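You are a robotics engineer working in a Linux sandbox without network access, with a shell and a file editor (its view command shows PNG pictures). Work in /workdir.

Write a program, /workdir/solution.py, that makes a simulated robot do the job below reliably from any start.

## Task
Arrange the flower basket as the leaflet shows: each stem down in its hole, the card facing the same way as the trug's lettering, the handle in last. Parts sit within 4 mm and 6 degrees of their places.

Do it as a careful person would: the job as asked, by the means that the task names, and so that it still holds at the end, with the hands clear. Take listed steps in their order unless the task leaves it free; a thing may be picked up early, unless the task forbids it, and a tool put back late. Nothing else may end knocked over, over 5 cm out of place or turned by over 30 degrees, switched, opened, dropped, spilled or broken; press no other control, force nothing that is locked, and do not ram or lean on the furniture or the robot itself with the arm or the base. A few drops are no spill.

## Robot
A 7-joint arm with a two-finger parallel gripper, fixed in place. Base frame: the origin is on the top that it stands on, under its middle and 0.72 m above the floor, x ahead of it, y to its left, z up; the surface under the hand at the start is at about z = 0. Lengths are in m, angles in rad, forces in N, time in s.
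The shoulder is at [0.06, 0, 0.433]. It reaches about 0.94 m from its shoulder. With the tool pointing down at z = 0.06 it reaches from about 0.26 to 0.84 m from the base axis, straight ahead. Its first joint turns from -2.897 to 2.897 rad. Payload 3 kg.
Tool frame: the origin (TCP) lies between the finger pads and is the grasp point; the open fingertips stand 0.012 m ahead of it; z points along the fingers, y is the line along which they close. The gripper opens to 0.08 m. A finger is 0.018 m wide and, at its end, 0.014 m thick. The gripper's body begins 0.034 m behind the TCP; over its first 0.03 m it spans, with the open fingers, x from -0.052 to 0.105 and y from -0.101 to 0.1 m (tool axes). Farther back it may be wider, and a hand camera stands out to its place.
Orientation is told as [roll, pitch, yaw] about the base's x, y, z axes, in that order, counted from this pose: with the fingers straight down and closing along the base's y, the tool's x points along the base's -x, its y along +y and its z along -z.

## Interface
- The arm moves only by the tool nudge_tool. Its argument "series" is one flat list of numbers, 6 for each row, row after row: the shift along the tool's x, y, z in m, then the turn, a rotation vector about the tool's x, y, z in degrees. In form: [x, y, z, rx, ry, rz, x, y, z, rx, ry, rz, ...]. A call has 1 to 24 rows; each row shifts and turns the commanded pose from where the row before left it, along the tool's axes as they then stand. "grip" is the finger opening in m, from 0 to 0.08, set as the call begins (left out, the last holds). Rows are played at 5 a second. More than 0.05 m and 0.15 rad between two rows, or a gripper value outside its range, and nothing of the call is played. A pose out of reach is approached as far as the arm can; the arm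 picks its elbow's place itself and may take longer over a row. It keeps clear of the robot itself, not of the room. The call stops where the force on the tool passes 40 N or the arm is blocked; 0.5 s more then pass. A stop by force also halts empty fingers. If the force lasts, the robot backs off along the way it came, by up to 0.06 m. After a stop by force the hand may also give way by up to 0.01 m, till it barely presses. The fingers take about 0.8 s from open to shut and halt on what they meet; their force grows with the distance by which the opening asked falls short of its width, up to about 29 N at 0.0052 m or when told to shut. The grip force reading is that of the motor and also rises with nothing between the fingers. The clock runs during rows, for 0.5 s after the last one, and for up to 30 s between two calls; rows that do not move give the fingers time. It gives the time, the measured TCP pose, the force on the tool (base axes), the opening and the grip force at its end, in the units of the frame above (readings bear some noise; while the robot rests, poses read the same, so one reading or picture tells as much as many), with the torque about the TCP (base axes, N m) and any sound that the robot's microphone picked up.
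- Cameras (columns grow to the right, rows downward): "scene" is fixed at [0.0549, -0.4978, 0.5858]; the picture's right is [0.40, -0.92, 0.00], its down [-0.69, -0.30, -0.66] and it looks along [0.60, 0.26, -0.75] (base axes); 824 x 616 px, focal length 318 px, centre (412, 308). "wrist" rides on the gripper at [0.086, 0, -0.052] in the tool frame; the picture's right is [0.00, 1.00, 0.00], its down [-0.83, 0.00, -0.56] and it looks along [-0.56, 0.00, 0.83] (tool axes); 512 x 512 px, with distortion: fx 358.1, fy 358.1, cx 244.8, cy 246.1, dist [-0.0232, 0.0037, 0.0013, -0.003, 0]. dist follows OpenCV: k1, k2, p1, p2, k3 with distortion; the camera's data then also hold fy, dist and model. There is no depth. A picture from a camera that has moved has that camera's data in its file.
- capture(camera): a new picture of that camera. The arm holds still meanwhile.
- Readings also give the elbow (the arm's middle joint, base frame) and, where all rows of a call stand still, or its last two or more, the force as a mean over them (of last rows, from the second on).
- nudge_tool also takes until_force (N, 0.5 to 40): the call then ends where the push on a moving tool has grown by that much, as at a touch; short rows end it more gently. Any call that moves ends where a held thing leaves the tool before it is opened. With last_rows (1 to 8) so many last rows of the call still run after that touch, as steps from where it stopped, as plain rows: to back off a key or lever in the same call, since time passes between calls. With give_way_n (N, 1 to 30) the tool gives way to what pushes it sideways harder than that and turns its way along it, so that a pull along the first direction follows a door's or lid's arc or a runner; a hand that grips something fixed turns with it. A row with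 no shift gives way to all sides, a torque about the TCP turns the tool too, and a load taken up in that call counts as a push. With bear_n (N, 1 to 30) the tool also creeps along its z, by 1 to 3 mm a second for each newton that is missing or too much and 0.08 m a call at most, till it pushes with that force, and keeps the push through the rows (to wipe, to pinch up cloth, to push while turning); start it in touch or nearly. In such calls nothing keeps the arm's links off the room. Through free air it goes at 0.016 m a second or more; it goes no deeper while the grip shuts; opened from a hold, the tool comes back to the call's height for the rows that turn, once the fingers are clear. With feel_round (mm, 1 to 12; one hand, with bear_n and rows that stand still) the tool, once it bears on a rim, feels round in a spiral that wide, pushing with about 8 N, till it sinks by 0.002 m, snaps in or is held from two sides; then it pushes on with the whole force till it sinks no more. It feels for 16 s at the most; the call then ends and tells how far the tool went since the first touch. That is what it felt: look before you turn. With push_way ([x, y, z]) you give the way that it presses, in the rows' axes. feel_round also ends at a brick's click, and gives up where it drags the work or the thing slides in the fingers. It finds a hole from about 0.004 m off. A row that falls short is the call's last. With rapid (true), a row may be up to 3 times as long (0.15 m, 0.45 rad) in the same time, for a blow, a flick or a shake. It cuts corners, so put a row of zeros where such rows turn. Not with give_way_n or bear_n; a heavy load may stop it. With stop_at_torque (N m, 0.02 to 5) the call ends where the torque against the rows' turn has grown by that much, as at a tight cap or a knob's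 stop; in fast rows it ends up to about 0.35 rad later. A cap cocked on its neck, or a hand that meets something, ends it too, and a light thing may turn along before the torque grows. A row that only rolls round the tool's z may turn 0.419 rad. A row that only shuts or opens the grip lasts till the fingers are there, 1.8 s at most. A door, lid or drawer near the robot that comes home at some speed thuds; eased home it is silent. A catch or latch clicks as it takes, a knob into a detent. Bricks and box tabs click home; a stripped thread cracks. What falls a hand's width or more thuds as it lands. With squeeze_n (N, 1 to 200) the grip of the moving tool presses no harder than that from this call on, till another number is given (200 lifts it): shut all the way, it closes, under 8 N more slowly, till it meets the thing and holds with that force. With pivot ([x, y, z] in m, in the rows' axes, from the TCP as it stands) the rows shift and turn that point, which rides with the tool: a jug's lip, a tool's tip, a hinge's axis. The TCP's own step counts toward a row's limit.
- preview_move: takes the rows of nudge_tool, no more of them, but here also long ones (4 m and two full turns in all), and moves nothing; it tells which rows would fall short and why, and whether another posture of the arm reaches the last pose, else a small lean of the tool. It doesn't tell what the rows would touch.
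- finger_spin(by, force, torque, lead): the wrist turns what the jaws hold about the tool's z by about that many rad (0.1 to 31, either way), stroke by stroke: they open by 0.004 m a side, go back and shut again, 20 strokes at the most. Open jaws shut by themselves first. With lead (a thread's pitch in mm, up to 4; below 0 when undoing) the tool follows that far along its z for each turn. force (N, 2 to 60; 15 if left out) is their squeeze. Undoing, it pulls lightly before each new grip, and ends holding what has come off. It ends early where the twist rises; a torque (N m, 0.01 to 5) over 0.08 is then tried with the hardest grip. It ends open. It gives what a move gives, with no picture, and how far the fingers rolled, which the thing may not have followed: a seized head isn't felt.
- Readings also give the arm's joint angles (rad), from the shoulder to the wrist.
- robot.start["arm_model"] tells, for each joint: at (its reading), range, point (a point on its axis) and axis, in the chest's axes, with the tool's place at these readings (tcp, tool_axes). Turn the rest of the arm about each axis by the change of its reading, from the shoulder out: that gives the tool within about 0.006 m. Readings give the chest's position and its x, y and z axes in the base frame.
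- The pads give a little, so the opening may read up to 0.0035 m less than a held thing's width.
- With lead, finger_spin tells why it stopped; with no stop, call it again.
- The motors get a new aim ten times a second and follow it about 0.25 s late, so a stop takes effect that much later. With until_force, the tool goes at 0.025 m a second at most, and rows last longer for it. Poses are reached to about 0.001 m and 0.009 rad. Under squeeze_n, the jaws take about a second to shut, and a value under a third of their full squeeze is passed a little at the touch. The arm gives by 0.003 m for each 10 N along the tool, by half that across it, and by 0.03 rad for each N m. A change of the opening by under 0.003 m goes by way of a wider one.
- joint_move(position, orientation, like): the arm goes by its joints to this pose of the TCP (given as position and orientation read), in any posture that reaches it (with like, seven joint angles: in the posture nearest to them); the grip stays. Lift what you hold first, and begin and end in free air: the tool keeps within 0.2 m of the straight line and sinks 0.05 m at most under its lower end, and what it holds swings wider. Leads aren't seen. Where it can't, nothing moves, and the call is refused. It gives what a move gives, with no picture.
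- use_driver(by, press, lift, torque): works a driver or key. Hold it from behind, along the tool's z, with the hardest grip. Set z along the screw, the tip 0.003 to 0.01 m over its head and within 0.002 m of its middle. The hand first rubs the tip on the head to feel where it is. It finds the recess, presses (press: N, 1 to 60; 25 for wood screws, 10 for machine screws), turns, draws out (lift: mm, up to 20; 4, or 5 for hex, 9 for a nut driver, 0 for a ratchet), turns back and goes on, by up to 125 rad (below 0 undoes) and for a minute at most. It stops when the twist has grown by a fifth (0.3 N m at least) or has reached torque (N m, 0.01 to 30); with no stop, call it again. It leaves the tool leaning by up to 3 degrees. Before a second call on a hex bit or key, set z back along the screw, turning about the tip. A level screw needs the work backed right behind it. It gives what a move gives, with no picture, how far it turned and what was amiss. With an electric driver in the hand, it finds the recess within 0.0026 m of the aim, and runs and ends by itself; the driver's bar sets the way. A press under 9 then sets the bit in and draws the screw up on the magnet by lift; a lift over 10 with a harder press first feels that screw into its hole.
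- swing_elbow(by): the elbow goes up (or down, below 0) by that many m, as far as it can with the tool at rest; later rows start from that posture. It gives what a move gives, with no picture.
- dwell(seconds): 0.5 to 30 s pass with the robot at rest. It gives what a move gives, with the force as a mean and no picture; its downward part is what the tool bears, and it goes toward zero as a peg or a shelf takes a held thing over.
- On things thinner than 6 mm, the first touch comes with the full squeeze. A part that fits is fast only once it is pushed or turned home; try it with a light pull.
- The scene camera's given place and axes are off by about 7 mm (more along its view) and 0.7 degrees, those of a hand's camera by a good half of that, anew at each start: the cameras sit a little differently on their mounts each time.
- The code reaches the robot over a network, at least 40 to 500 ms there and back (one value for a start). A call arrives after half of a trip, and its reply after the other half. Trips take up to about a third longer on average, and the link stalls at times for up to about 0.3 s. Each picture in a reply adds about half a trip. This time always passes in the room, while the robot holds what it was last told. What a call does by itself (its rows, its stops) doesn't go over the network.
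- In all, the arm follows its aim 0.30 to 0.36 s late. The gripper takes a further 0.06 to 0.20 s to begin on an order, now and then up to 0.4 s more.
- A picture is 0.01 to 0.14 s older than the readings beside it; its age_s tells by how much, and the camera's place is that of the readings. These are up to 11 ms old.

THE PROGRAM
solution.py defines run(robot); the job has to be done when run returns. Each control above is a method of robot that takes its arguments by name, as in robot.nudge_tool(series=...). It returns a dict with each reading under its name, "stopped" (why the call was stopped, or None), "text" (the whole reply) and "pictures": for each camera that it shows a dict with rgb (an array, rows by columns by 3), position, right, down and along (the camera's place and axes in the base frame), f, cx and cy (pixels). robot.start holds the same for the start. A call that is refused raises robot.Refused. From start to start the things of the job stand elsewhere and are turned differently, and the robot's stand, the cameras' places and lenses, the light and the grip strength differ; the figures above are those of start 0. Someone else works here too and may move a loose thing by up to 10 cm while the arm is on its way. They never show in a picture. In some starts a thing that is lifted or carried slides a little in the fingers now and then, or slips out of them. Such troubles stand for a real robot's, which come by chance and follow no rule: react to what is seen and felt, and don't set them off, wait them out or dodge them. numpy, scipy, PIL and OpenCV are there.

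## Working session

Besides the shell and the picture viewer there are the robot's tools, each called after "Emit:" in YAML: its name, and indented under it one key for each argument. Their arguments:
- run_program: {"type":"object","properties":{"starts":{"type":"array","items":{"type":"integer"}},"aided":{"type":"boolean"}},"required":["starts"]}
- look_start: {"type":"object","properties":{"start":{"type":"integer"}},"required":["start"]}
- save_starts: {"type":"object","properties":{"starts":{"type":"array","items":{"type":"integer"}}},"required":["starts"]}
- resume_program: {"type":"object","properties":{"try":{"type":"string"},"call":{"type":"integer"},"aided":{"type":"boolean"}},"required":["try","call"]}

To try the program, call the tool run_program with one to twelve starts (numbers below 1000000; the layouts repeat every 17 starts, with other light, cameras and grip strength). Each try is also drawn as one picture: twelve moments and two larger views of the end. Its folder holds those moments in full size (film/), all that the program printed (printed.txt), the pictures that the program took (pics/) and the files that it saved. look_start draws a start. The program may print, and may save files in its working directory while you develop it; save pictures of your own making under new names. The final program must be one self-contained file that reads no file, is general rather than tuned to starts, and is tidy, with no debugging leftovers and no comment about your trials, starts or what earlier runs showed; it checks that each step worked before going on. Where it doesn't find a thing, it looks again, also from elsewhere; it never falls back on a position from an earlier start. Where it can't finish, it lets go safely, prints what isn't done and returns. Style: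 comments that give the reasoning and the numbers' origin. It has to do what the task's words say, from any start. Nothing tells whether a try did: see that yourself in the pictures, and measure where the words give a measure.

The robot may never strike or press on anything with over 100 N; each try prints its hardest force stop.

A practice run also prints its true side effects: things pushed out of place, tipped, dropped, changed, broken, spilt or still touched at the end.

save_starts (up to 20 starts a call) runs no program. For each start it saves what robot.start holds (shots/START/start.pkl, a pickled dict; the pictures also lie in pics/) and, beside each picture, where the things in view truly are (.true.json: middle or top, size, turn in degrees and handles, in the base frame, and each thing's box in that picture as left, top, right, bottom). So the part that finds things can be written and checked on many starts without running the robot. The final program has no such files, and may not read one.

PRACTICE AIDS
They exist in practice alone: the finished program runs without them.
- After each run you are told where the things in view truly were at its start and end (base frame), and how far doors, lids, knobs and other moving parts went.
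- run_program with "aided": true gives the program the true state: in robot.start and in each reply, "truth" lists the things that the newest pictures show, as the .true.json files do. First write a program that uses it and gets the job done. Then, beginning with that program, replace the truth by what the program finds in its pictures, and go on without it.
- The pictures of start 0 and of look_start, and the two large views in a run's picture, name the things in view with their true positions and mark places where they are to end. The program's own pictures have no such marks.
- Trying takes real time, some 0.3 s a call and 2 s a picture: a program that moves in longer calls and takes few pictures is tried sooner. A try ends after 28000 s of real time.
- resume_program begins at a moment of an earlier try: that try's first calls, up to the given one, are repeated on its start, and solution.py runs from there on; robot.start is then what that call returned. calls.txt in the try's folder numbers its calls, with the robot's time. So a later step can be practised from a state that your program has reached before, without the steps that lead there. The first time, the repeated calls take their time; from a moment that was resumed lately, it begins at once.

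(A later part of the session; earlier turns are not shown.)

```bash
cd /workdir; cat parts/95_job.py parts/99_run.py
```

```text
# ---------------------------------------------------------------------------------------------
# The job: which part goes next, and what has to be moved first.
# ---------------------------------------------------------------------------------------------

EASY = 2.2  # a transfer that costs more is so awkward that laying the part down anew is safer
TRIES = 10  # for each of the leaflet's places
DROP = 0.008  # where the fingers would touch the table first, they let go of a flower this high


def resting(kind, yaw):
    """How a part comes to rest on the table, with its head or its middle over the origin."""
    if kind in FLOWERS:
        return lying(kind, np.zeros(3), yaw, tip_floor=None if kind in ROSES else 0)
    on_back = pose((0, -kind.anchor[1][2], WRAP if kind is HANDLE else STEM), spin((-np.pi / 2, 0, 0)))
    return flat_pose(0, 0, yaw) @ (np.eye(4) if kind is BRICK else on_back)


def usual_hold(kind):
    """The hold that a part at rest on the table is best taken with."""
    if kind in FLOWERS:
        return hold_at(np.mean(kind.drum[:2]) * UP, 0, 2 * kind.drum[2] + 0.016, 0, lean=45)
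    return {BRICK: HOLDS[BRICK][0], CARD: OVER_FLAT_CARD[0], HANDLE: hold_at(BAR_Z * UP, 0, 0.04, 0, roll=90)}[kind]


class Job:
    def __init__(self, robot):
        self.arm = Arm(robot)
        self.eyes = Eyes(robot, self.arm)
        self.world = World(self.arm, self.eyes)
        self.basket, self.hand = Basket(self.world), Hand(self.arm, self.eyes, self.world)
        self.laid = Counter()  # how often each part has been laid down anew
        self.lost = Counter()  # how often the part for each slot has had to be searched for
        self.failed = []       # the tool's poses in the picks that went wrong

    # -- Choosing ------------------------------------------------------------------------------

    def grips(self, thing, rough):
        """The grips of a thing. One failure may be chance; with more, grips like it cost much more."""
        pairs = grips(thing, rough)
        tools, counts = np.reshape([tool for _, tool in pairs], (-1, 4, 4)), np.zeros(len(pairs))
        for failed in self.failed * bool(pairs):
            length, angle = gap_between(failed, tools)
            counts += (length < 0.03) & (angle < 0.3)
        return [(hold._replace(cost=hold.cost + 0.3 * count ** 2), tool) for (hold, tool), count in zip(pairs, counts)]

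    def transfer(self, thing, slot, vary=False):
        """The cost, the hold and the pick that bring a thing straight to a slot, or None."""
        obstacles, pairs = self.world.obstacles(thing), self.grips(thing, rough=False)
        if vary and pairs:
            pairs = varied(thing, pairs, obstacles)
        return pairs and best_transfer(self.arm, thing, pairs, *self.basket.goals(slot), obstacles,
                                       lambda hold: unseen_tip(hold) * (thing.kind in STEMS))

    def any_pick(self, thing, obstacles, to_lay=False):
        """A hold and a pick, however rough, that get a thing off its place, or None; if asked,
        one in which the hand stays over the table as it lays the thing down."""
        pairs = self.grips(thing, rough=True)
        if to_lay:
            frames = twins(thing.kind, shifted(resting(thing.kind, 0), (0.5, 0, DROP)))
            pairs = [(hold, tool) for hold, tool in pairs if workable(frames @ hold.tool, 0.001).any()]
        found = list(itertools.islice(picks(self.arm, thing, pairs, obstacles), 1)) if pairs else []
        if pairs and (not found or to_lay and found[0][1].cost > EASY):
            found += itertools.islice(picks(self.arm, thing, varied(thing, pairs, obstacles), obstacles), 1)
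        return min(found, key=lambda each: each[1].cost, default=None)

    def resting_places(self, kind, avoid=()):
        """Frames in which a part can be laid on free table and be taken again with a good hold,
        and their costs. Only the table between the base and the things is sure to be there."""
        world, axes = self.world, self.world.one(LEAFLET).frame
        known = carry(inverse(axes), np.vstack([np.zeros(3)] + [thing.points for thing in world.things]))
        low, high = known.min(0)[:2] + 0.02, known.max(0)[:2] - 0.02
        spots = carry(axes, lattice(*(np.arange(a, b, 0.025) for a, b in zip(low, high)), 0))
        obstacles = Obstacles(world.obstacles().shapes + self.basket.to_come())
        around = Obstacles(obstacles.shapes[1:])  # all but the table
        spots = spots[(around.point_gap(spots + 0.01 * UP) > 0.035) & (np.abs(norm(spots) - 0.55) < 0.27)]
        balls = Thing(kind, np.eye(4)).balls(np.eye(4))[::3]
        usual, goals, goal_costs = usual_hold(kind), [], []
        # Each a height, a slant and a cost: a flat thing may be let go aslant, with its tip on the table.
        releases = [(0.001, 0, 0), (DROP, 0, 1)] + [(0.001, 0.5, 2), (0.001, 1, 4)] * (kind in STANDS)
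        # The hold decides which headings the arm can serve, so each heading offers its best places.
        for yaw in np.arange(12) * np.pi / 6:
            frames = shifted(resting(kind, yaw), spots)
            tips = carry(inverse(axes), frames[:, :3, 3])[:, :2]
            frames = frames[((tips > low) & (tips < high)).all(1)]
            tools, free = frames @ usual.tool, around.load_gap(frames, balls)
            gaps = np.minimum(*(around.hand_gap(backed(tools, by), hand_boxes(usual.opening)) for by in (0, BACK_OFF)))
            costs = np.where((free > 0.015) & (gaps > 0.008), 15 * (0.06 - free) + 20 * np.maximum(0.03 - gaps, 0), np.inf)
            for place in avoid:
                costs += 10 * np.maximum(0.3 - norm((frames[:, :3, 3] - place)[:, :2]), 0)
            own = cheapest(costs)[:75:3]
            costs = costs[own] + (self.arm.reachable(tools[own], obstacles, effort=0)[1] if len(own) else 0)
            for best, (height, slant, extra) in itertools.product(cheapest(costs)[:4], releases):
                goals += list(twins(kind, shifted(frames[own[best]], height * UP) @ pose(rotation=spin((slant, 0, 0)))))
                goal_costs += [costs[best] + extra] * (len(goals) - len(goal_costs))
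        return np.reshape(goals, (-1, 4, 4)), np.array(goal_costs)

    # -- Doing ---------------------------------------------------------------------------------

    @contextlib.contextmanager
    def holding(self, thing, hold, move):
        """Picks a thing up; the pick counts as failed unless all that follows it goes well."""
        self.failed.append(move.stops[1])
        self.hand.pick(thing, hold, move)
        yield
        self.failed.pop()

    def lay_anew(self, thing, avoid=(), depth=0):
        """Moves a part to free table, and before it a flower that is in its way; tells whether it could."""
        found = self.any_pick(thing, self.world.obstacles(thing), to_lay=True)
        if found:
            note("LAY ANEW", thing, nm(found[0]), found[1].cost)
            with self.holding(thing, *found):
                self.hand.put_down(*self.resting_places(thing.kind, avoid))
            self.laid[thing] += 1
            return True
        return depth < 2 and self.make_way(thing, avoid, depth)

    def make_way(self, thing, avoid=(), depth=0):
        """Moves the nearest flower without which a thing can be picked up; tells whether it could."""
        near = sorted((other for other in self.basket.loose(*FLOWERS)
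                       if other is not thing and norm(other.middle - thing.middle) < 0.3),
                      key=lambda other: norm(other.middle - thing.middle))
        for group in [[other] for other in near[:4]] + [near]:
            if group and self.any_pick(thing, self.world.obstacles(thing, *group)):
                return any(self.lay_anew(other, (*avoid, thing.middle), depth + 1) for other in group)
        return False

    def save_hemmed_in(self):
        """Moves the flowers that the growing basket would put out of reach."""
        world, basket = self.world, self.basket
        for thing in basket.loose(*FLOWERS):
            if not self.laid[thing] and Obstacles([world.one(TRUG).shape()]).point_gap(thing.points).min() < 0.2:
                last = [slot for slot in STEPS if slot.kind is thing.kind][-1]
                now = world.obstacles(thing)
                if not self.any_pick(thing, Obstacles(now.shapes + basket.to_come(last))) and self.any_pick(thing, now):
                    self.lay_anew(thing)

    def advance(self, slot):
        """Fills a slot, or does one thing that brings that nearer."""
        world, loose = self.world, self.basket.loose(slot.kind)
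        if not loose:
            self.lost[slot] += 1
            if self.lost[slot] > 2:
                raise Trouble(f"no {slot.kind.name} can be found")
            raise Mishap(f"no {slot.kind.name} was found", world.one(TRUG).anchor)
        # A fallen card or handle may have to go by way of its block.
        fallen = slot.kind in STANDS and not loose[0].upright
        for goal, vary in itertools.product([slot, STANDS[slot.kind]] if fallen else [slot], (False, True)):
            plans = [(*plan, thing) for thing in loose for plan in [self.transfer(thing, goal, vary)] if plan]
            cost, hold, pick, thing = min(plans, key=lambda plan: plan[0], default=(np.inf, None, None, None))
            note("PLAN", goal.name, cost, thing, hold and nm(hold))
            awkward = cost > EASY if slot.kind in FLOWERS else slot.kind is BRICK and vary and not plans
            if awkward and not (thing and self.laid[thing]) \
                    and any(self.lay_anew(each) for each in sorted(loose, key=self.laid.__getitem__)):
                return
            if plans:
                with self.holding(thing, hold, pick):
                    self.hand.set_in(self.basket, goal)
                return self.basket.inspect(thing)
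        if not any(self.make_way(thing) for thing in loose):
            raise Mishap(f"the {slot.kind.name} is out of the hand's reach", loose[0].anchor)

    def empty_hand(self):
        """Puts back what a mishap has left in the hand: in its block if it can, else on the table."""
        self.hand.keep()
        thing = self.world.held
        if thing and thing.kind in STANDS:
            try:
                self.hand.set_in(self.basket, STANDS[thing.kind])
            except Mishap:
                if not self.world.held:
                    raise
        if self.world.held:
            back, (goals, costs) = twins(thing.kind, thing.frame), self.resting_places(thing.kind)
            self.hand.put_down(np.concatenate([goals, back]), np.append(costs, [10] * len(back)))

    def build(self):
        """Takes the leaflet's steps in their order; a part that has come out again goes back first."""
        tries, checked, places, begun = Counter(), None, (), False
        while True:
            try:
                for place in places:
                    self.world.review(place)
                places, undone = (), self.basket.undone()
                tries[tuple(undone[:1])] += 1
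                if max(tries.values()) > TRIES:
                    raise Trouble("a step failed too often")
                self.empty_hand()
                if not begun:
                    self.save_hemmed_in()
                    begun = True
                # The whole basket is checked before the handle closes it, and again at the end.
                if len(undone) < 2 and checked != undone:
                    checked = undone
                    self.basket.inspect(*[self.basket.filling(each) for each in STEPS if each not in undone])
                elif undone:
                    self.advance(undone[0])
                else:
                    return
            except Mishap as mishap:
                print(f"Trying again: {mishap}.")
                note("MISHAP", mishap)
                places = mishap.places

    def finish(self):
        """Leaves the hand empty and clear of everything."""
        for _ in range(2):
            with contextlib.suppress(Mishap, Trouble):
                self.empty_hand()
        if self.world.held:  # with no better place for it, it goes down till it touches
            self.arm.shift(-self.arm.lowest(self.arm.aim) * UP, step=0.005, until_force=TOUCH)
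            self.hand.let_go(self.arm.tool @ inverse(self.hand.grasp))
        self.arm.withdraw(self.world.obstacles(), 0.25)


def run(robot):
    job = Job(robot)
    try:
        job.world.survey()
        job.build()
    except (Trouble, robot.Refused) as trouble:
        print(f"Giving up: {trouble}.")
    finally:
        job.finish()
    undone = job.basket.undone() if job.world.all_of(TRUG) else STEPS
    print("Not done: " + "; ".join(slot.name for slot in undone) if undone else "The basket is arranged.")
```

```bash
cd /workdir; cat parts/88_gauge.py parts/90_hand.py parts/82_basket.py
```

```text
# ---------------------------------------------------------------------------------------------
# Gauging: how a thing sits in the fingers. The pads leave it free to slide in their plane and to
# turn about the line between them. The pivot is the gripped point with the tool's axes.
# ---------------------------------------------------------------------------------------------

# In the hand the card's tip matters most, so it is a part of its own. Its top rim is left out:
# in the hand's shade either of its two edges may look like the outline.
HELD_CARD = replace(CARD, parts=[CARD.parts[0], Part("wood", lathe((4, 1.95), (45.5, 1.95)), 0.003),
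                                 Part("wood", lathe((0, 0.3), (0.25, 1), (1, 1.7), (2, 1.95)), 0.0002)])
CARD_RIM = (-0.03, -0.005, 0.072), (0.03, 0.002, 0.077)
BORE = 0.0015  # a hole looks dark from this far down, under its chamfer


def slipped(frame, pivot, slides, turns):
    """The frames of a held thing after some slides along its own z and turns between the pads."""
    return frame @ pivot @ pose(slides[:, None] * pivot[2, :3], spin(turns[:, None] * (0, 1, 0))) @ inverse(pivot)


def by_holes(frame, picture):
    """A held brick's frame, slid along till its holes lie on the dark spots: its ends seldom show."""
    slides = np.arange(-0.016, 0.016, 0.0002)[:, None] * frame[:3, 0]
    bores = lattice(HOLE_PITCH * np.arange(-2, 3), (-HOLE_ROW, HOLE_ROW), BRICK_TOP - BORE)
    pixels = picture.pixels(carry(frame, bores)[:, None] + slides)
    shades = np.log(picture.sample(picture.rgb, pixels)[picture.shows(pixels).all(1), :, 1] + 0.02)
    dip = ndimage.gaussian_filter1d(shades.sum(0) - np.median(shades.sum(0)), 8)
    note("holes", len(shades), dip.min(), 1000 * norm(slides[dip.argmin()]))
    return shifted(frame, slides[dip.argmin()]) if dip.min() < -0.5 else frame


def gauge_rigid(thing, pivot, picture, fingers):
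    """The frame of a held brick, card or handle, and whether the picture tells it."""

    def fitted(start, cost):
        seen, screens = Thing(thing.kind, start), fingers
        if thing.kind is CARD:
            seen, screens = Thing(HELD_CARD, start), Obstacles(fingers.shapes + [Shape([box(start, *CARD_RIM)])])
        doubts = (0.001, 0.0005, 0.002, 0.03, 0.05, 0.03)
        match, = fit_outlines([Fit(seen, [picture], doubts, pivot, screens)], REACHES[2:])
        return match.found - cost, seen.frame

    # Mostly it sits as it was taken, so a fit from another start has to be clearly better.
    fits = [fitted(thing.frame, 0)]
    if fits[0][0] < 0.9:
        slides, turns, _ = lattice(np.linspace(-0.012, 0.008, 6), np.linspace(-0.7, 0.7, 15), 0).T
        fits += map(fitted, slipped(thing.frame, pivot, slides, turns), 0.05 + 4 * np.abs(slides) + 0.2 * np.abs(turns))
    merit, frame = max(fits, key=lambda fit: fit[0])
    note("gauge rigid", fits[0][0], merit)
    if merit < 0.25:
        return thing.frame, False
    return by_holes(frame, picture) if thing.kind is BRICK else frame, True


def stem_ends(flower, side, picture):
    """Looks along a flower's stem for its tip and its neck. Yields those that show, each as a point
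    in the flower's frame, the picture's row that it is at, and how many rows that may be off."""
    stalk, head = flower.kind.parts[:2]
    zs = np.arange(-0.05, 0.14, 0.00025)
    across_it = np.linspace(-0.003, 0.003, 13)[:, None] * side
    pixels = picture.pixels(carry(flower.frame, zs[:, None] * UP)[:, None] + across_it)
    # Glints wash out the stem's colour, but it stays greener than what is on both sides of it.
    red, green, blue = np.log(ndimage.uniform_filter(picture.sample(picture.rgb, pixels), (7, 2, 1)) + 0.02).T
    tint, greens = green - (red + blue) / 2, picture.sample(picture.mask("green"), pixels)
    thin = ramp(tint[6] - np.maximum(tint[1], tint[12]), 0.045, 0.05)
    thick = np.maximum(greens[:, [2, 10]].mean(1), picture.sample(picture.mask(head.colour), pixels[:, 6]))
    shown = picture.shows(pixels[:, 6])
    off_green = shown & (greens[:, [0, 12]].max(1) < 0.5)
    # Blur puts the tip 0.6 mm farther out, and the round calyx the neck as much farther in.
    for z, signs, clear, length, within, doubt in (
            (-0.0006, thin, off_green, 32, 0.05, 2),
            (stalk.points[:, 2].max() + 0.0006, thick, shown, 16, 0.012, 4)):
        rise = ndimage.correlate1d(signs, np.repeat([-1, 0, 1], (length, 1, length)) / length)
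        rise *= ndimage.minimum_filter1d(clear, length) * np.sqrt(np.maximum(1 - ((zs - z) / within) ** 2, 0))
        note("stem end", z, 1000 * (zs[rise.argmax()] - z), rise.max())
        if rise.max() > 0.55:
            yield z * UP, pixels[rise.argmax(), 6, 1], doubt


def gauge_flower(flower, pivot, picture, fingers):
    """The frame of a held flower, and whether its tip shows. In the shut fingers it looks pressed to
    55 % of its width. Its outline tells how it lies between them, and the ends of its stem how it
    has slid and turned."""
    flatten = pivot @ np.diag([1, 0.55, 1, 1]) @ inverse(pivot)
    parts = [part._replace(points=carry(flatten, part.points)) for part in flower.kind.parts]
    seen = Thing(replace(flower.kind, parts=parts), flower.frame)
    fit_outlines([Fit(seen, [picture], (1e-5, 0.0005, 1e-5, 0.03, 1e-5, 0.03), pivot, fingers)], REACHES[2:])
    slides, turns, _ = lattice(np.arange(-0.008, 0.0081, 0.0004), np.arange(-0.5, 0.5, 0.002), 0).T
    frames = slipped(seen.frame, pivot, slides, turns)
    # The squeeze pushes a head up to 3 mm along its stem; turns are rare, but may be large.
    costs = 2 * np.log1p((slides / 0.003) ** 2) + 1.5 * np.log1p((turns / 0.015) ** 2)
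    ends = list(stem_ends(seen, seen.frame[:3, :3] @ pivot[:3, 1], picture))
    for point, row, doubt in ends:
        costs += ((picture.pixels(carry(frames, point))[:, 1] - row) / doubt) ** 2 / 2
    return frames[costs.argmin()], any(point[2] < 0 for point, _, _ in ends)


# ---------------------------------------------------------------------------------------------
# The hand: picking up, setting in and laying down.
# ---------------------------------------------------------------------------------------------

TOUCH = 4  # N: well over the force reading's noise of 1 N, and harmless to foam and wire


class Feeler:
    """Works out where a hole is from the heights at which a tip lands round it: on the chamfer it
    lands the deeper the nearer it is. Offsets are along and across the way in which a held thing
    can slide between the pads; the camera measures that way to 2.5 mm, the other to 1 mm."""

    STEP = 0.0004

    def __init__(self, slot):
        self.slot = slot
        self.x, self.y, self.z = np.meshgrid(*(np.arange(-count, count + 1) * self.STEP for count in (25, 12, 15)),
                                             indexing="ij")
        self.odds = (1 + ((self.x / 0.0025) ** 2 + (self.y / 0.001) ** 2 + (self.z / 0.002) ** 2) / 4) ** -3

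    def best(self):
        """The offset at which the tip is most likely to go in."""
        odds = ndimage.gaussian_filter(self.odds.sum(2), 0.6 * self.slot.play / self.STEP, mode="constant")
        at = np.unravel_index(odds.argmax(), odds.shape)
        return np.array([self.x[at][0], self.y[at][0]])

    def landed(self, offset, depth):
        off = np.hypot(self.x - offset[0], self.y - offset[1])
        misfit = (np.maximum(self.slot.chamfer - off, 0) + self.z - depth) / 0.0005
        self.odds *= (0.03 + ramp(off, self.slot.play, 0.001)) * (1 + misfit ** 2 / 4) ** -2.5


class Hand:
    """Handles one thing at a time, and raises a Mishap where a step is not as it should be."""

    def __init__(self, arm, eyes, world):
        self.arm, self.eyes, self.world = arm, eyes, world
        self.hold = self.grasp = None  # grasp: the tool's pose in the held thing's frame
        self.gripped = 0.0             # the width that the fingers read when they took it
        self.doubted = np.zeros(6)     # the two ends of the last thing that seemed to have moved

    def _carry(self, thing, grasp):
        self.world.held, self.grasp = thing, grasp
        own = inverse(grasp) if thing else None
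        self.arm.load = Thing(thing.kind, own).balls(np.eye(4)) if thing else NO_BALLS
        self.eyes.held = [carry(own, part.points) for part in thing.kind.parts] if thing else []

    def keep(self):
        """Makes sure that the held thing is still between the fingers."""
        if self.world.held and "left the tool" in (self.arm.stopped or ""):
            self.arm.grip(0)  # from a gentle squeeze they would be slow to show it
        if self.world.held and self.arm.width < 0.3 * self.gripped:
            name = self.world.held.kind.name
            self._carry(None, None)
            raise Mishap(f"the {name} slipped out", self.arm.tool[:3, 3])

    def _go(self, joints, stops):
        """Goes to the first of some stops, if need be by way of a higher place; tells whether it could."""
        arm, obstacles = self.arm, self.world.obstacles()
        for _ in range(2):
            arrived = arm.go(joints, stops, obstacles, 6)
            self.keep()
            if arrived:
                return True
            arm.withdraw(obstacles, 0.2)
            self.keep()
        return False

    # -- Picking up ----------------------------------------------------------------------------

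    def _check(self, thing):
        """Makes sure that a thing has not been moved. One picture may mislead, so it is overruled
        if a search has since found the thing at the same place again."""
        ends = np.append(thing.frame[:3, 3], thing.anchor)
        if not self.world.stays(thing, [self.eyes.snap()]) and norm(ends - self.doubted) > 0.005:
            self.doubted = ends
            self.world.things.remove(thing)
            raise Mishap(f"the {thing.kind.name} is no longer where it was", thing.anchor)

    def pick(self, thing, hold, move):
        arm, world, name = self.arm, self.world, thing.kind.name
        arm.withdraw(world.obstacles())
        arm.grip(hold.opening)
        if not self._go(move.joints, move.stops):
            raise Mishap(f"the arm found no way to the {name}")
        planned = thing.frame
        self._check(thing)
        before, at, after = thing.frame @ inverse(planned) @ np.array(move.stops)
        self.eyes.pictures.clear()
        if arm.line(before, shifted(at, 0.2 * (before - at)[:3, 3]), step=0.005, rest=0, until_force=TOUCH):
            arm.line(at, step=0.0025, until_force=TOUCH)
        reached = gap_between(at, arm.tool)[0] < 0.004
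        if reached and lies_flat(thing) and not arm.stopped:
            arm.shift(-0.01 * UP, step=0.0005, until_force=TOUCH)
        off = inverse(at) @ arm.tool
        note("reached", thing, np.round(1000 * off[:3, 3], 1), arm.force)
        # The pads give by up to 3.5 mm, and a chenille head squeezes to under half its width. A
        # brick that is taken aslant only swings into line once it is off the table.
        widest = hold.width + (0.008 if thing.kind is BRICK and hold.rough else 0.003)
        if not reached or not 0.2 * hold.width < arm.grip(0, hold.squeeze) < widest:
            note("no grip", arm.width)
            arm.grip(hold.opening)
            arm.line(before, step=0.01)
            world.things.remove(thing)
            raise Mishap(f"the fingers did not get the {name}", thing.anchor)
        note("gripped", arm.width, hold.width)
        world.things.remove(thing)
        self.hold, self.gripped = hold, arm.width
        self._carry(thing, hold.tool @ pose(off[:3, 3] * (1, 0, 1)))  # the fingers centre it
        free = arm.line(shifted(arm.aim, (after - at)[:3, 3]), step=0.004, until_force=3 * TOUCH)
        self.keep()
        if not free:
            self.let_go(arm.tool @ inverse(self.grasp))
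            raise Mishap(f"the {name} did not come free", thing.anchor)
        if hold.squeeze < FULL and thing.kind not in FLOWERS:
            arm.grip(0)
        arm.withdraw(world.obstacles())
        self.keep()

    def _gauge(self):
        """Takes a picture, and measures in it how the held thing sits; tells whether that is sure."""
        arm, picture = self.arm, self.eyes.shoot()
        thing = Thing(self.world.held.kind, arm.tool @ inverse(self.grasp))
        middles, halves, _ = hand_boxes(arm.width, body=False)
        fingers = Obstacles([Shape(list(zip(arm.tool @ pose(middles), halves)))])
        gauge = gauge_flower if thing.kind in FLOWERS else gauge_rigid
        pivot = pose(self.hold.point, self.grasp[:3, :3])
        frame, sure = gauge(thing, pivot, picture, fingers)
        change = inverse(thing.frame @ pivot) @ frame @ pivot
        note("gauge", thing, Thing(thing.kind, frame), np.round(1000 * change[:3, 3], 1), np.round(np.degrees(turn_of(change[:3, :3])), 1), arm.width)
        self._carry(self.world.held, inverse(frame) @ arm.tool)
        self.eyes.keep(picture)
        return sure

    # -- Setting down --------------------------------------------------------------------------

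    def let_go(self, frame):
        """Opens the fingers just enough, and draws them back; the thing is then taken to be at frame."""
        arm, thing = self.arm, self.world.held
        arm.grip(self.hold.width + RELEASE)
        self._carry(None, None)
        arm.line(backed(arm.aim, 0.04), step=0.008, until_force=2 * TOUCH)
        thing.frame = frame
        self.world.things.append(thing)
        self.eyes.pictures.clear()

    def _plan(self, goals, costs):
        move = best_setting(self.arm, self.world.held.kind, goals, costs, self.grasp, self.hold.width,
                            self.world.obstacles())
        if move is None:
            raise Mishap(f"there is no room to set the {self.world.held.kind.name} down as it is held")
        return move

    def _show(self, move):
        """Gauges the held thing close to where it is to go, with none of the other things behind
        its lower end and, if that can be, with the trug in view. Tells whether the gauge is sure."""
        arm, hover, kind = self.arm, move.stops[0], self.world.held.kind
        obstacles, screens = self.world.obstacles(), self.world.screens()
        offsets = np.concatenate([length * cone(0, 0.6, 1.1, count=8) for length in (0.04, 0.08, 0.13)])
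        tools = shifted(hover, offsets)
        gaps = np.minimum(obstacles.hand_gap(tools, hand_boxes(arm.width)), obstacles.load_gap(tools, arm.load))
        costs = np.where(gaps > 0.008, 4 * norm(offsets) + 20 * np.maximum(0.03 - gaps, 0), np.inf)
        probes = lattice(0, 0, np.linspace(-0.015, 0.03, 10)) if kind in STEMS else kind.marks[-1][1]
        trug = carry(self.world.one(TRUG).frame, TRUG.marks[0][1])
        for index in np.flatnonzero(np.isfinite(costs)):
            points, eye = carry(tools[index] @ inverse(self.grasp), probes), carry(tools[index], self.eyes.mount[:3, 3])
            behind = points + np.geomspace(0.01, 0.5, 30)[:, None, None] * unit(points - eye)
            costs[index] += 3 * (screens.point_gap(behind).min(0) < 0.005).mean() \
                - (2 if kind is BRICK else 0.5) * self.eyes.in_view(tools[index], trug)
        for index in cheapest(costs)[:8]:
            joints = arm.follows(move.joints, [hover, tools[index]], obstacles)
            if joints is not None:
                self._go(joints, [tools[index], *move.stops])
                break
        self.eyes.pictures.clear()
        return self._gauge()

    def set_in(self, basket, slot):
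        """Brings the held thing over a slot, feels it in, and lets go. If the basket seems to have
        moved, or the thing does not go in, it takes a closer look and tries again."""
        for attempt in range(3):
            if attempt:
                self.world.review(basket.goal(slot)[:3, 3])
                self.keep()
            sure = self._show(self._plan(*basket.goals(slot)))
            move = self._plan(*basket.goals(slot))
            if not self._go(move.joints, move.stops):
                continue
            own = inverse(basket.goal(slot)) @ move.stops[1] @ inverse(self.grasp)
            self.eyes.snap()
            if (basket.stays(self.eyes.pictures) or attempt) and self._feel_in(slot, basket.goal(slot) @ own, own[2, 3], sure):
                return self.let_go(basket.goal(slot) @ shifted(own, -own[2, 3] * UP))
        raise Mishap(f"the {slot.kind.name} did not go into its place")

    def _feel_in(self, slot, goal, short, sure):
        """Lowers the held thing to a goal that is short of home; tells whether it went in. Where
        it lands on the rim, it is lifted and tried where the hole is then likeliest. A tip that
        the camera is not sure of may miss the brick altogether, so it must touch the hole's bottom."""
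        arm, feeler, tip = self.arm, Feeler(slot), inverse(self.grasp)[:3, 3]
        along, mouth = across(arm.tool[:3, 1])[0], goal[:3, 3] + (slot.depth - short) * UP
        axes = np.array([along, np.cross(UP, along), -UP])
        clear, probing = 0.005, not sure and short < 0.001
        for _ in range(6):
            above = shifted(goal @ self.grasp, feeler.best() @ axes[:2] + (slot.depth - short + clear) * UP)
            if arm.line(above, step=0.005, until_force=slot.push):
                arm.trim(above, tip)
                note("above", Thing(slot.kind, arm.tool @ inverse(self.grasp)))
                for way, step, rest in ((clear + 0.006, 0.001, 0), (slot.depth - short - 0.006, 0.002, 1), (0.007, 0.001, 1))[:2 + probing]:
                    if not arm.shift(-way * UP, step=step, rest=rest, until_force=slot.push):
                        break
            self.keep()
            *offset, depth = axes @ (carry(arm.tool, tip) - mouth)
            note("felt", Thing(slot.kind, arm.tool @ inverse(self.grasp)), np.round(1000 * np.array(offset), 1), "depth", 1000 * depth, "of", slot.depth - short, arm.force, probing, bool(arm.stopped))
            # The height in the fingers is good to about 3 mm. A stem that misses the brick may land
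            # on the trug's rim, 8 mm short of a hole's depth.
            if depth > slot.depth - short - (0.005 if slot.kind in STEMS else 0.008) and (arm.stopped or not probing):
                return True
            # A stem that binds halfway drops home once it is let go; pulled, it would lift the brick.
            if slot.kind in STEMS and sure and depth > 0.012:
                return True
            if not -0.008 < depth < 0.009:
                break  # it is not on a chamfer: it has turned in the fingers, or something is in the way
            feeler.landed(offset, depth)
            clear = max(0.003, 0.003 - depth)
            arm.shift((clear + depth) * UP, step=0.005, rest=0)
        arm.shift(max(mouth[2] + 0.02 - carry(arm.tool, tip)[2], 0.005) * UP, step=0.005)
        return False

    def put_down(self, goals, costs):
        """Sets the held thing on the table at the best of some goals, and finds how it came to rest."""
        arm, world, thing = self.arm, self.world, self.world.held
        move = self._plan(goals, costs)
        if not self._go(move.joints, move.stops):
            raise Mishap(f"the arm found no way to put the {thing.kind.name} down")
        if arm.line(shifted(move.stops[1], 0.008 * UP), step=0.005, until_force=TOUCH):
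            arm.line(move.stops[1], step=0.001, until_force=TOUCH)
        self.keep()
        self.let_go(move.stops[1] @ inverse(self.grasp))
        if not world.confirm(thing):
            world.things.remove(thing)
            raise Mishap(f"the {thing.kind.name} is not where it was put", thing.anchor)


# ---------------------------------------------------------------------------------------------
# The basket: the leaflet's steps, and whether they are done.
# ---------------------------------------------------------------------------------------------

# A part's place in the trug's frame; how deep it sits there; how far off the middle it still
# goes in, and how far off it still lands on the chamfer; and the push (N) that tells a landing.
Slot = namedtuple("Slot", "name kind place depth play chamfer push")
STEMS = (CARD, *FLOWERS)


def hole(kind, column, row):
    name = f"{kind.name} in hole {column + 3} of the {'back' if row > 0 else 'front'} row"
    place = (column * HOLE_PITCH, row * HOLE_ROW, TRUG_FLOOR + BRICK_TOP - HOLE_DEPTH)
    # A soft head gives way in the fingers, so that its stem slides in from farther off.
    return Slot(name, kind, place, HOLE_DEPTH, 0.0012 if kind is CARD else 0.0025, 0.0042, 5)


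# The leaflet: the brick; red, pink, card, pink, red in front; lavender, daisy, sunflower, daisy,
# lavender behind; the handle. Within a row, what is lower or more hemmed in goes first.
STEPS = (Slot("brick in the trug", BRICK, (0, 0, TRUG_FLOOR), 0.038, 0.0016, 0.0028, 5),
         hole(CARD, 0, -1), hole(PINK_ROSE, -1, -1), hole(PINK_ROSE, 1, -1),
         hole(RED_ROSE, -2, -1), hole(RED_ROSE, 2, -1),
         hole(DAISY, -1, 1), hole(DAISY, 1, 1), hole(SUNFLOWER, 0, 1),
         hole(LAVENDER, -2, 1), hole(LAVENDER, 2, 1),
         Slot("handle in the trug", HANDLE, (0, 0, 0.022), 0.028, 0.0012, 0.004, 6))
# The blocks on the handle board, where the card and the handle can stand to be taken anew.
STANDS = {kind: Slot(f"{kind.name} in its block", kind, place, HOLE_DEPTH, 0.0012, 0.004, 5)
          for kind, place in HOMES.items()}


class Basket:
    def __init__(self, world):
        self.world = world

    def goal(self, slot):
        """A part's frame when it is home. The brick has some play, so its holes go by itself."""
        if slot in STANDS.values():
            return self.world.home(slot.kind)
        trug = self.world.one(TRUG).frame
        brick = self.filling(STEPS[0]) if slot.kind in STEMS else None
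        if not brick:
            return trug @ pose(slot.place)
        frame = brick.frame if brick.frame[:3, 0] @ trug[:3, 0] > 0 else brick.frame @ HALF_TURN
        return pose(carry(frame, slot.place - TRUG_FLOOR * UP), trug[:3, :3])

    def goals(self, slot):
        """Frames at which the fingers may let go of a part, and their costs. A stem that is 10 mm
        into its hole drops home by itself, which leaves the hand more room; the card could turn."""
        goal = self.goal(slot)
        frames = goal @ pose(rotation=yaws(15)) if slot is STANDS[CARD] else twins(slot.kind, goal)
        shorts = {0: 0, 0.007: 0.15, 0.014: 0.4} if slot.kind in FLOWERS else {0: 0}
        return (np.concatenate([shifted(frames, short * UP) for short in shorts]),
                np.repeat(list(shorts.values()), len(frames)))

    def filling(self, slot):
        """The thing that is home in a slot, or None. The task allows 4 mm and 6 degrees. A flower
        is judged by its head: in its hole it leans by 4 degrees at most, or 10 mm."""
        goal = self.goal(slot)
        for thing in self.world.all_of(slot.kind):
            if slot.kind in FLOWERS:
                home = thing.upright and norm((thing.anchor - Thing(slot.kind, goal).anchor) * (0.5, 0.5, 1)) < 0.006
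            else:
                length, angle = gap_between(thing.frame, twins(slot.kind, goal))
                home = length[0] < 0.004 and angle.min() < np.radians(5.5)
            if home:
                return thing
        return None

    def undone(self):
        return [slot for slot in STEPS if not self.filling(slot)]

    def loose(self, *kinds):
        home = [self.filling(slot) for slot in STEPS]
        return [thing for thing in self.world.all_of(*kinds) if thing not in home]

    def to_come(self, before=None):
        """The shapes of the parts that are still to be set in, up to a slot."""
        return [Thing(slot.kind, self.goal(slot)).shape()
                for slot in itertools.takewhile(lambda slot: slot is not before, self.undone())]

    def stays(self, pictures):
        """Whether the trug and its brick are where they were; small changes are taken up."""
        world = self.world
        return all(world.stays(thing, pictures) for thing in (world.one(TRUG), self.filling(STEPS[0])) if thing)

    def inspect(self, *things):
        """Looks at parts that have been set in, and measures those that have a way to face."""
        world, place = self.world, self.world.one(TRUG).anchor
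        all_views = [world.near_views(thing, 1 if thing.kind in FLOWERS else 2) for thing in things]
        if not self.stays(showing(world.eyes.pictures, place)[:4]):
            raise Mishap("the trug is no longer where it was", place)
        for thing, views in zip(things, all_views):
            if not world.stays(thing, views):
                world.things.remove(thing)
                raise Mishap(f"the {thing.kind.name} is not in its place", thing.anchor)
            if thing.kind is CARD:
                tell_front(thing, views, world.screens(thing))
```

```bash
cd /workdir; cat parts/65_things.py parts/70_fit.py
```

```text
# ---------------------------------------------------------------------------------------------
# The things of the job. Their measures were taken from calibrated pictures of the hand's camera.
# ---------------------------------------------------------------------------------------------

# A convex piece of one colour; its outline is checked every spacing m and counts by trust.
Part = namedtuple("Part", "colour points spacing trust", defaults=(0.004, 1.0))


@dataclass(eq=False)
class Kind:
    name: str
    parts: list        # what a fit sees
    shape: Shape       # what the hand keeps off
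    marks: list        # for a search: each a colour, points that have it, and points that do not
    anchor: tuple      # where a search begins: colours, point, and radius (None: stands flat)
    turns: np.ndarray  # the orientations that a search tries
    end_on: tuple = (1, 0, 0)  # how badly it shows from along each of its axes
    writing: list = ()         # points on its writing: 2 mm apart along it, five across
    drum: tuple = None         # a flower's head: from z, to z, radius


@dataclass(eq=False)
class Thing:
    kind: Kind
    frame: np.ndarray

    def shape(self, frame=None):
        frame = self.frame if frame is None else frame
        boxes, balls = self.kind.shape
        return Shape([(frame @ own, half) for own, half in boxes], carry_balls(frame, balls))

    def balls(self, tool):
        """The thing as balls in a tool's axes; each box is filled with them."""
        balls = [self.kind.shape.balls[::2]]
        for frame, half in self.kind.shape.boxes:
            radius = np.clip(half.min(), 0.003, 0.01)
            inner = lattice(*[np.linspace(-each, each, int(1.2 * each / radius) + 2)
                              for each in np.maximum(half - radius, 0)])
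            balls.append(np.column_stack([carry(frame, inner), np.full(len(inner), radius)]))
        return carry_balls(inverse(tool) @ self.frame, np.concatenate(balls))

    @property
    def upright(self):
        return self.frame[2, 2] > 0.7

    @property
    def anchor(self):
        return carry(self.frame, self.kind.anchor[1])

    @property
    def points(self):
        return carry(self.frame, np.concatenate([part.points for part in self.kind.parts]))

    @property
    def middle(self):
        return (self.points.min(0) + self.points.max(0)) / 2


def lattice(xs, ys, zs):
    return np.array(list(itertools.product(*map(np.atleast_1d, (xs, ys, zs)))), float)


def corners(low, high, bevel=0.0):
    middle, half = np.add(low, high) / 2, np.subtract(high, low) / 2
    insets = bevel * (1 - np.eye(3)) if bevel else np.zeros((1, 3))
    return (middle + lattice(*[(-1, 1)] * 3) * (half - insets[:, None])).reshape(-1, 3)


def lathe(*profile, count=20):
    """Rings round the z axis, each given as (z, radius) in mm."""
    ring = heading(np.arange(count) * 2 * np.pi / count)
    return np.concatenate([z * UP + radius * ring for z, radius in profile]) / 1000


def tube(start, end, radius):
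    first, second = across(unit(np.subtract(end, start)))
    ring = lathe((0, 1000 * radius), count=12)[:, :2] @ np.array([first, second])
    return np.concatenate([start + ring, end + ring])


def stem(length):
    """A flower's stem or the card's pick: 3.9 mm thick, with a round tip."""
    return lathe((0.4, 1), (2, 1.95), (length, 1.95), count=12)


def rim(half_x, half_y, z):
    """Points round a rectangle."""
    return np.concatenate([lattice(half_x * np.linspace(-0.85, 0.85, 5), (-half_y, half_y), z),
                           lattice((-half_x, half_x), half_y * np.linspace(-0.7, 0.7, 3), z)])


def solid(*spans):
    return [box(np.eye(4), low, high) for low, high in spans]


def yaws(step, whole=360):
    return spin(np.radians(np.arange(0, whole, step))[:, None] * UP)


def leaning(step):
    """The ways in which a flat thing may stand, lie, or lean on something."""
    return np.concatenate([yaws(step, 180)] + [yaws(step) @ spin((tilt, 0, 0)) for tilt in np.radians((25, 48, 70, 90))])


STEM = 0.002

# The trug: origin under its middle, x along it, the lettering on its -y side.
TRUG_SPAN = (-0.1255, -0.0375, 0), (0.1255, 0.0375, 0.05)
TRUG = Kind("trug", [Part("blue", corners(*TRUG_SPAN))], Shape(solid(TRUG_SPAN)),
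            [("blue", rim(0.118, 0.031, 0.048), rim(0.15, 0.062, 0.04))],
            (("blue", "green"), (0, 0, 0.045), None), yaws(6, 180),
            writing=lattice(np.linspace(-0.05, 0.05, 51), -0.0375, np.linspace(0.022, 0.03, 5)))
TRUG_FLOOR = 0.012

# The brick: origin under its middle, x along it; five holes in each of two rows.
BRICK_SPAN = (-0.1, -0.027, 0), (0.1, 0.027, 0.058)
BRICK = Kind("brick", [Part("green", corners(*BRICK_SPAN, 0.0012))], Shape(solid(BRICK_SPAN)),
             [("green", rim(0.092, 0.02, 0.05), rim(0.125, 0.052, 0.045))],
             (("green",), (0, 0, 0.05), None), yaws(6, 180))
BRICK_TOP, HOLE_PITCH, HOLE_ROW, HOLE_DEPTH = 0.058, 0.04, 0.016, 0.028

# The two boards: origin under the middle; the flowers' one has three rails, the other three blocks.
BOARD_TOP = 0.008
BOARD_SPAN = (-0.145, -0.1, 0), (0.145, 0.1, BOARD_TOP)
RAILS = [((-half, y - 0.012, 0), (half, y + 0.012, 0.034))
         for half, y in ((0.117, -0.06), (0.117, 0.01), (0.062, 0.075))]
BLOCKS = [((x - 0.013, y - 0.013, 0), (x + 0.013, y + 0.013, 0.036))
          for x, y in ((-0.113, 0.07), (0.113, 0.07), (0, 0.023))]
RACK, BOARD = (Kind(name, [Part("wood", corners(*BOARD_SPAN), 0.008)], Shape(solid(BOARD_SPAN, *on_it)),
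                    [("wood", rim(0.135, 0.09, 0.008), rim(0.165, 0.12, 0.008))],
                    (("wood", "green"), (0, 0, 0.008), None), yaws(6, 180))
               for name, on_it in (("flower board", RAILS), ("handle board", BLOCKS)))

# The leaflet: origin under the middle of its front foot, y toward the wall. It leans back.
LEAFLET_LEAN, LEAFLET_HALF, LEAFLET_HEIGHT, LEAFLET_DEPTH = 0.468, 0.21, 0.297, 0.193
SHEET, _ALONG = pose(rotation=spin((-LEAFLET_LEAN, 0, 0))), np.linspace(-0.2, 0.2, 12)
LEAFLET = Kind(
    "leaflet", [Part("pale", carry(SHEET, lattice((-LEAFLET_HALF, LEAFLET_HALF), 0, (0, LEAFLET_HEIGHT))), 0.008)],
    Shape([box(SHEET, (-LEAFLET_HALF, -0.003, 0), (LEAFLET_HALF, 0.1, LEAFLET_HEIGHT + 0.003))]),
    [("pale", carry(SHEET, lattice(_ALONG, 0, 0.01)), lattice(_ALONG, -0.015, 0)),
     *[("pale", *(carry(SHEET, lattice(side * x, 0, (0.015, 0.035, 0.055, 0.075))) for x in (0.198, 0.235)))
       for side in (-1, 1)]],
    (("pale",), (0, 0.006, 0.012), None), yaws(2))

# The handle: origin between the tips of its legs, x along its bar, z up.
LEG_X, BAR_Z, CANE, WRAP, WRAP_HALF, BEND = 0.113, 0.195, 0.005, 0.007, 0.036, 0.06
_ANGLES = np.linspace(0, np.pi / 2, 5)
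_HALF_ARCH = np.array([(LEG_X, 0, 0.028), (LEG_X, 0, 0.08), *np.column_stack(
    [LEG_X - BEND + BEND * np.cos(_ANGLES), 0 * _ANGLES, BAR_Z - BEND + BEND * np.sin(_ANGLES)]),
    (WRAP_HALF, 0, BAR_Z)])
CANES = [(a * (side, 1, 1), b * (side, 1, 1)) for side in (-1, 1) for a, b in zip(_HALF_ARCH, _HALF_ARCH[1:])]
TIPS = [(np.array((x, 0, 0)), np.array((x, 0, 0.028))) for x in (-LEG_X, LEG_X)]
_WRAP = (-WRAP_HALF, 0, BAR_Z), (WRAP_HALF, 0, BAR_Z)
HANDLE = Kind(
    "handle", [Part("purple", tube(*_WRAP, WRAP), 0.002)] + [Part("wood", tube(a, b, CANE)) for a, b in CANES],
    Shape(balls=np.concatenate([rod(*_WRAP, WRAP)] + [rod(a, b, CANE + 0.001) for a, b in CANES + TIPS])),
    [("purple", lattice(np.linspace(-0.03, 0.03, 7), 0, BAR_Z),
      np.concatenate([lattice((-0.048, 0.048), 0, BAR_Z), lattice(0, (-0.02, 0.02), BAR_Z)])),
     ("wood", np.array([(a + b) / 2 for a, b in CANES]), lattice((-0.14, 0.14), 0, (0.1, 0.17)))],
    (("purple",), (0, 0, BAR_Z), 0.018), leaning(3), end_on=(1.5, 0, 1.5))

# The card: origin at the tip of its pick, z up, the print on its -y side.
CARD_SPAN = (-0.02, -0.0026, 0.0455), (0.02, 0, 0.074)
CARD = Kind(
    "card", [Part("card", corners(*CARD_SPAN), 0.002), Part("wood", stem(45.5), 0.003)],
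    Shape(solid(CARD_SPAN), rod((0, 0, STEM), (0, 0, 0.045), STEM)),
    [("card", lattice((-0.016, -0.009, 0.009, 0.016), -0.0013, (0.048, 0.06, 0.07)),
      np.concatenate([lattice((-0.028, 0.028), 0, (0.05, 0.068)), lattice((-0.012, 0.012), 0, (0.034, 0.084))])),
     ("wood", lattice(0, 0, (0.01, 0.02, 0.03, 0.038)), np.zeros((0, 3)))],
    (("card",), (0, 0, 0.06), 0.017), leaning(6), end_on=(1.5, 0, 2),
    writing=lattice(np.linspace(-0.012, 0.012, 13), -0.0013, (0.052, 0.055, 0.062, 0.065, 0.068)))

# Flowers: origin at the stem's tip, z toward the head. A search tries 1500 even directions.
_RISE = np.linspace(-0.9999, 0.9999, 1500)
_AXES = heading(np.arange(1500) * 2.39996) * np.sqrt(1 - _RISE[:, None] ** 2) + _RISE[:, None] * UP
ANY_AXIS = spin(unit(np.cross(UP, _AXES)) * np.arccos(_RISE)[:, None])


def flower(name, colours, calyx, head, drum):
    """A flower from the (z, radius) profiles of its calyx and its head, in mm. To the touch the
    head is a drum, given as (from z, to z, radius)."""
    neck, (widest, radius) = calyx[0][0], max(head, key=lambda ring: ring[1])
    middle = (head[0][0] + head[-1][0]) / 2
    parts = [Part("green", stem(neck), 0.002),
             Part(colours[0], lathe(*head), 0.002, 0.15), Part("green", lathe(*calyx), 0.002, 0.15)]
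    along = np.linspace(3, calyx[-1][0], 12)
    inner = [(z, 0.7 * r) for z, r in head[1:] if r > 0.6 * radius]
    marks = [(colours[0], lathe(*inner, count=6), lathe((widest, 1.4 * radius + 6), count=8)),
             ("green", lattice(0, 0, along / 1000), lathe((along[3], 12), (along[6], 12), count=5))]
    balls = [rod((0, 0, STEM), (0, 0, neck / 1000), STEM)]
    low, high, wide = drum
    for z, r in calyx + [(z, wide) for z in np.linspace(low + 3, high - 3, (high - low) // 6)]:
        ring = lathe((z, max(r - 3, 0)), count=int(max(1, 1.3 * (r - 3))))
        balls.append(np.column_stack([ring, np.full(len(ring), 0.003)]))
    return Kind(name, parts, Shape(balls=np.concatenate(balls)), marks,
                (colours, (0, 0, middle / 1000), max(radius, 14) / 1000), ANY_AXIS, end_on=(0, 0, 2),
                drum=np.array(drum) / 1000)


_ROSE = ([(46.5, 4), (51, 7)], [(52.5, 8), (56, 12), (60, 14.5), (66, 14), (69.5, 10.3), (71, 4)],
         (54, 72, 15))
RED_ROSE, PINK_ROSE = flower("red rose", ("red",), *_ROSE), flower("pink rose", ("pink",), *_ROSE)
DAISY = flower("daisy", ("pale", "yellow"), [(86.5, 4.5), (93, 7)],
               [(94, 5), (97, 13), (102, 19.5), (105, 18)], (95, 108, 20))
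SUNFLOWER = flower("sunflower", ("yellow",), [(120.5, 4.5), (127, 7)],
                   [(128, 7), (131, 17), (136, 26.3), (138.5, 25)], (129, 142, 27))
LAVENDER = flower("lavender", ("purple",), [(87, 2.1), (89, 2.1)],
                  [(89, 3), (93, 7.4), (103, 7.1), (112, 6.7), (121, 6.1), (130, 5.3), (138, 4.6),
                   (142.5, 2.5)], (90, 145, 7))
ROSES = (RED_ROSE, PINK_ROSE)


def lying(kind, point, yaw, floor=0.0, tip_floor=0.0):
    """A flower that lies with its head at a point and its stem trailing behind a heading; its x
    points down. With no floor for the tip it balances level on its head, as roses do."""
    low, high, radius = kind.drum
    rise = 0 if tip_floor is None else np.arctan((floor + radius - tip_floor - STEM) / (low - STEM))
    rotation = spin(yaw * UP) @ spin((0, np.pi / 2 - rise, 0))
    head = (point[0], point[1], floor + radius * np.cos(rise) + (high - low) / 2 * np.sin(rise))
    return pose(head, rotation) @ pose((0, 0, -(low + high) / 2))


# ---------------------------------------------------------------------------------------------
# Fitting a thing's outline to pictures.
# ---------------------------------------------------------------------------------------------


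def outline(parts, frame, picture):
    """Points along the outline of a thing as a picture sees it, each with a second point a
    little farther along, and with the index of its part."""
    hulls, found = [], []
    for index, part in enumerate(parts):
        points = carry(frame, part.points)
        local = (points - picture.eye) @ picture.frame[:3, :3]
        if local[:, 2].min() < 0.008:
            continue
        plane = local[:, :2] / local[:, 2:]
        order = cv2.convexHull(plane.astype(np.float32), returnPoints=False)[:, 0]
        ring = np.append(order, order[0])
        sides = np.diff(plane[ring], axis=0)
        outward = unit(sides[:, ::-1] * (1, -1))
        hulls.append((outward, (outward * plane[order]).sum(1)))
        steps = np.diff(points[ring], axis=0)
        run = np.concatenate([[0], np.cumsum(norm(steps))])
        at = np.arange(part.spacing / 2, run[-1], part.spacing)
        side = np.searchsorted(run, at) - 1
        along = unit(steps)[side]
        found.append((points[order][side] + along * (at - run[side])[:, None], along, index))
    result = [(np.zeros((0, 3)), np.zeros((0, 3)), np.zeros(0, int))]
    for own, (points, along, index) in enumerate(found):
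        local = (points - picture.eye) @ picture.frame[:3, :3]
        free = np.ones(len(points), bool)
        for outward, limits in hulls[:own] + hulls[own + 1:]:
            free &= (local[:, :2] / local[:, 2:] @ outward.T - limits).max(1) > 0.5 / picture.focal
        result.append((points[free], points[free] + 0.001 * along[free], np.full(free.sum(), index)))
    return [np.concatenate(column) for column in zip(*result)]


def edges(parts, frame, picture, reach, screens):
    """Looks across a thing's outline, by reach m or 2 pixels at least, for where its colour ends.
    Gives the outline's points, how fast each one's pixel goes outward as the point moves
    (pixels a metre), how far out the edge lies (pixels), and how sure that is (0: no edge, below
    0: behind one of the screens)."""
    points, ahead, which = outline(parts, frame, picture)
    pixels = picture.pixels(points)
    seen = picture.shows(pixels)
    points, pixels, which = points[seen], pixels[seen], which[seen]
    if not len(points):
        return points, points, np.zeros(0), np.zeros(0)
    along = unit(picture.pixels(ahead[seen]) - pixels)
    outward = along[:, ::-1] * (1, -1)
    slopes = (picture.pixels(points[:, None] + 1e-4 * np.eye(3)) - pixels[:, None]) @ outward[..., None]
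    span = np.clip(reach * picture.scale(points), 2, 30)[:, None]
    steps = np.arange(-np.ceil(span.max()) - 4, np.ceil(span.max()) + 4.1, 0.5)
    lines = pixels[:, None] + steps[:, None] * outward[:, None]
    fit = np.zeros(lines.shape[:2])
    for index in np.unique(which):
        own = which == index
        fit[own] = picture.sample(picture.mask(parts[index].colour), lines[own])
        if parts[index].colour == "card":
            # In the shade it is hardly paler than the board, so it is also told by being of one
            # shade all round, and unlike what is behind it. Grain changes a shade by about 5 %.
            shades = np.log(picture.sample(picture.rgb, lines[own]) + 0.02)
            like_face = ramp(-norm(shades - np.median(shades[:, :4], (0, 1))), -0.15, 0.1)
            fit[own] = np.maximum(fit[own], like_face) * ramp(norm(shades - shades[:, -4:].mean(1)[:, None]), 0.15, 0.1)
    drop = ndimage.correlate1d(fit, np.array([1, 1, 1, 1, 1, 0, -1, -1, -1, -1, -1]) / 5)
    drop *= (np.abs(steps) <= span) & ndimage.minimum_filter1d(picture.shows(lines), 9)
    best = (drop * (1 - 0.4 * (steps / span) ** 2)).argmax(1)
    # The colour's end is only good to a pixel; the steepest change near it is good to a fifth.
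    strip = sum(picture.sample(picture.rgb, lines + shift * along[:, None]) for shift in (-1, 0, 1))
    change = (ndimage.gaussian_filter1d(np.sqrt(strip), 1.2, axis=1, order=1) ** 2).sum(-1)
    offset = steps[best]
    for width in (1.5, 1.0, 1.0):
        near = change * np.exp(-0.5 * ((steps - offset[:, None]) / width) ** 2) + 1e-12
        offset = near @ steps / near.sum(1)
    sure = ramp(drop[np.arange(len(best)), best], 0.45, 0.4)
    sure[screens.hides(picture.eye[None], points)[0]] = -1
    return points, slopes[..., 0] / 1e-4, offset, sure * np.array([part.trust for part in parts])[which]


def nudged(frame, step):
    return frame @ pose(step[:3], spin(step[3:]))


# A thing, its pictures, how far its pose may be off along and about the axes of a pivot that is
# given in its own frame, and the obstacles that may hide parts of it.
Fit = namedtuple("Fit", "thing pictures doubts pivot screens", defaults=(np.eye(4), Obstacles([])))
# The share of a thing's outline in view that was found, and the share of all that is in view.
Match = namedtuple("Match", "found in_view")
# How far from an outline its edges are looked for, round by round.
REACHES = (0.012, 0.008, 0.005, 0.003, 0.002, 0.001, 0.001)
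# The doubts of a thing that stands flat at a known height, and of one that may lie any way.
FLAT, LOOSE = (0.02, 0.02, 1e-5, 1e-5, 1e-5, 0.2), (0.01, 0.01, 0.01, 0.15, 0.15, 0.15)


def fit_outlines(jobs, reaches, camera=None):
    """Moves things, and if a camera is given its mounting error too, till outlines and edges
    agree. Returns a Match for each."""
    # The data sheet's figures for a hand's camera: 4 mm and 0.4 degrees.
    doubts = [job.doubts for job in jobs] + [(0.004,) * 3 + (0.007,) * 3] * (camera is not None)
    firmness, moved = 1 / np.concatenate(doubts) ** 2, np.zeros(6 * len(doubts))
    for reach in reaches:
        rows, offsets, sures, spans, owners = [np.zeros((0, len(moved)))], [], [], [], []
        for index, (thing, pictures, _, pivot, screens) in enumerate(jobs):
            for picture in pictures:
                points, slopes, offset, sure = edges(thing.kind.parts, thing.frame, picture, reach, screens)
                row = np.zeros((len(points), len(doubts), 6))
                riders = [(index, thing.frame @ pivot, 1)] + [(-1, picture.frame, -1)] * (camera is not None)
                for slot, frame, sign in riders:
                    turning = np.cross(points - frame[:3, 3], slopes)
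                    row[:, slot] = sign * np.hstack([slopes @ frame[:3, :3], turning @ frame[:3, :3]])
                rows.append(row.reshape(len(points), len(moved)))
                offsets += list(offset)
                sures += list(sure)
                spans += list(np.maximum(reach * picture.scale(points), 2))
                owners += [index] * len(points)
        rows, offsets, sures, spans, owners = np.concatenate(rows), *map(np.array, (offsets, sures, spans, owners))
        step = np.zeros_like(moved)
        for share in (0.6, 0.45, 0.3, 0.3):  # edges far from the others' consensus count less and less
            # Neighbouring edges err alike, so six of them count as one that is good to a pixel.
            weights = np.maximum(sures, 0) / 6 / (1 + ((offsets - rows @ step) / (share * spans)) ** 2) ** 2
            step = np.linalg.solve(rows.T * weights @ rows + np.diag(firmness),
                                   rows.T * weights @ offsets - firmness * moved)
        moved += step
        for job, own in zip(jobs, step.reshape(-1, 6)):
            job.thing.frame = nudged(job.thing.frame @ job.pivot, own) @ inverse(job.pivot)
        if camera is not None:
            camera.error = nudged(camera.error, step[-6:])
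    agree = (sures > 0) & (np.abs(offsets - rows @ step) < 0.7 * spans)
    counts = [[each[owners == index].sum() for each in (agree, sures >= 0, sures < 2)] for index in range(len(jobs))]
    return [Match(found / max(shown, 12), shown / max(total, 1)) for found, shown, total in counts]
```

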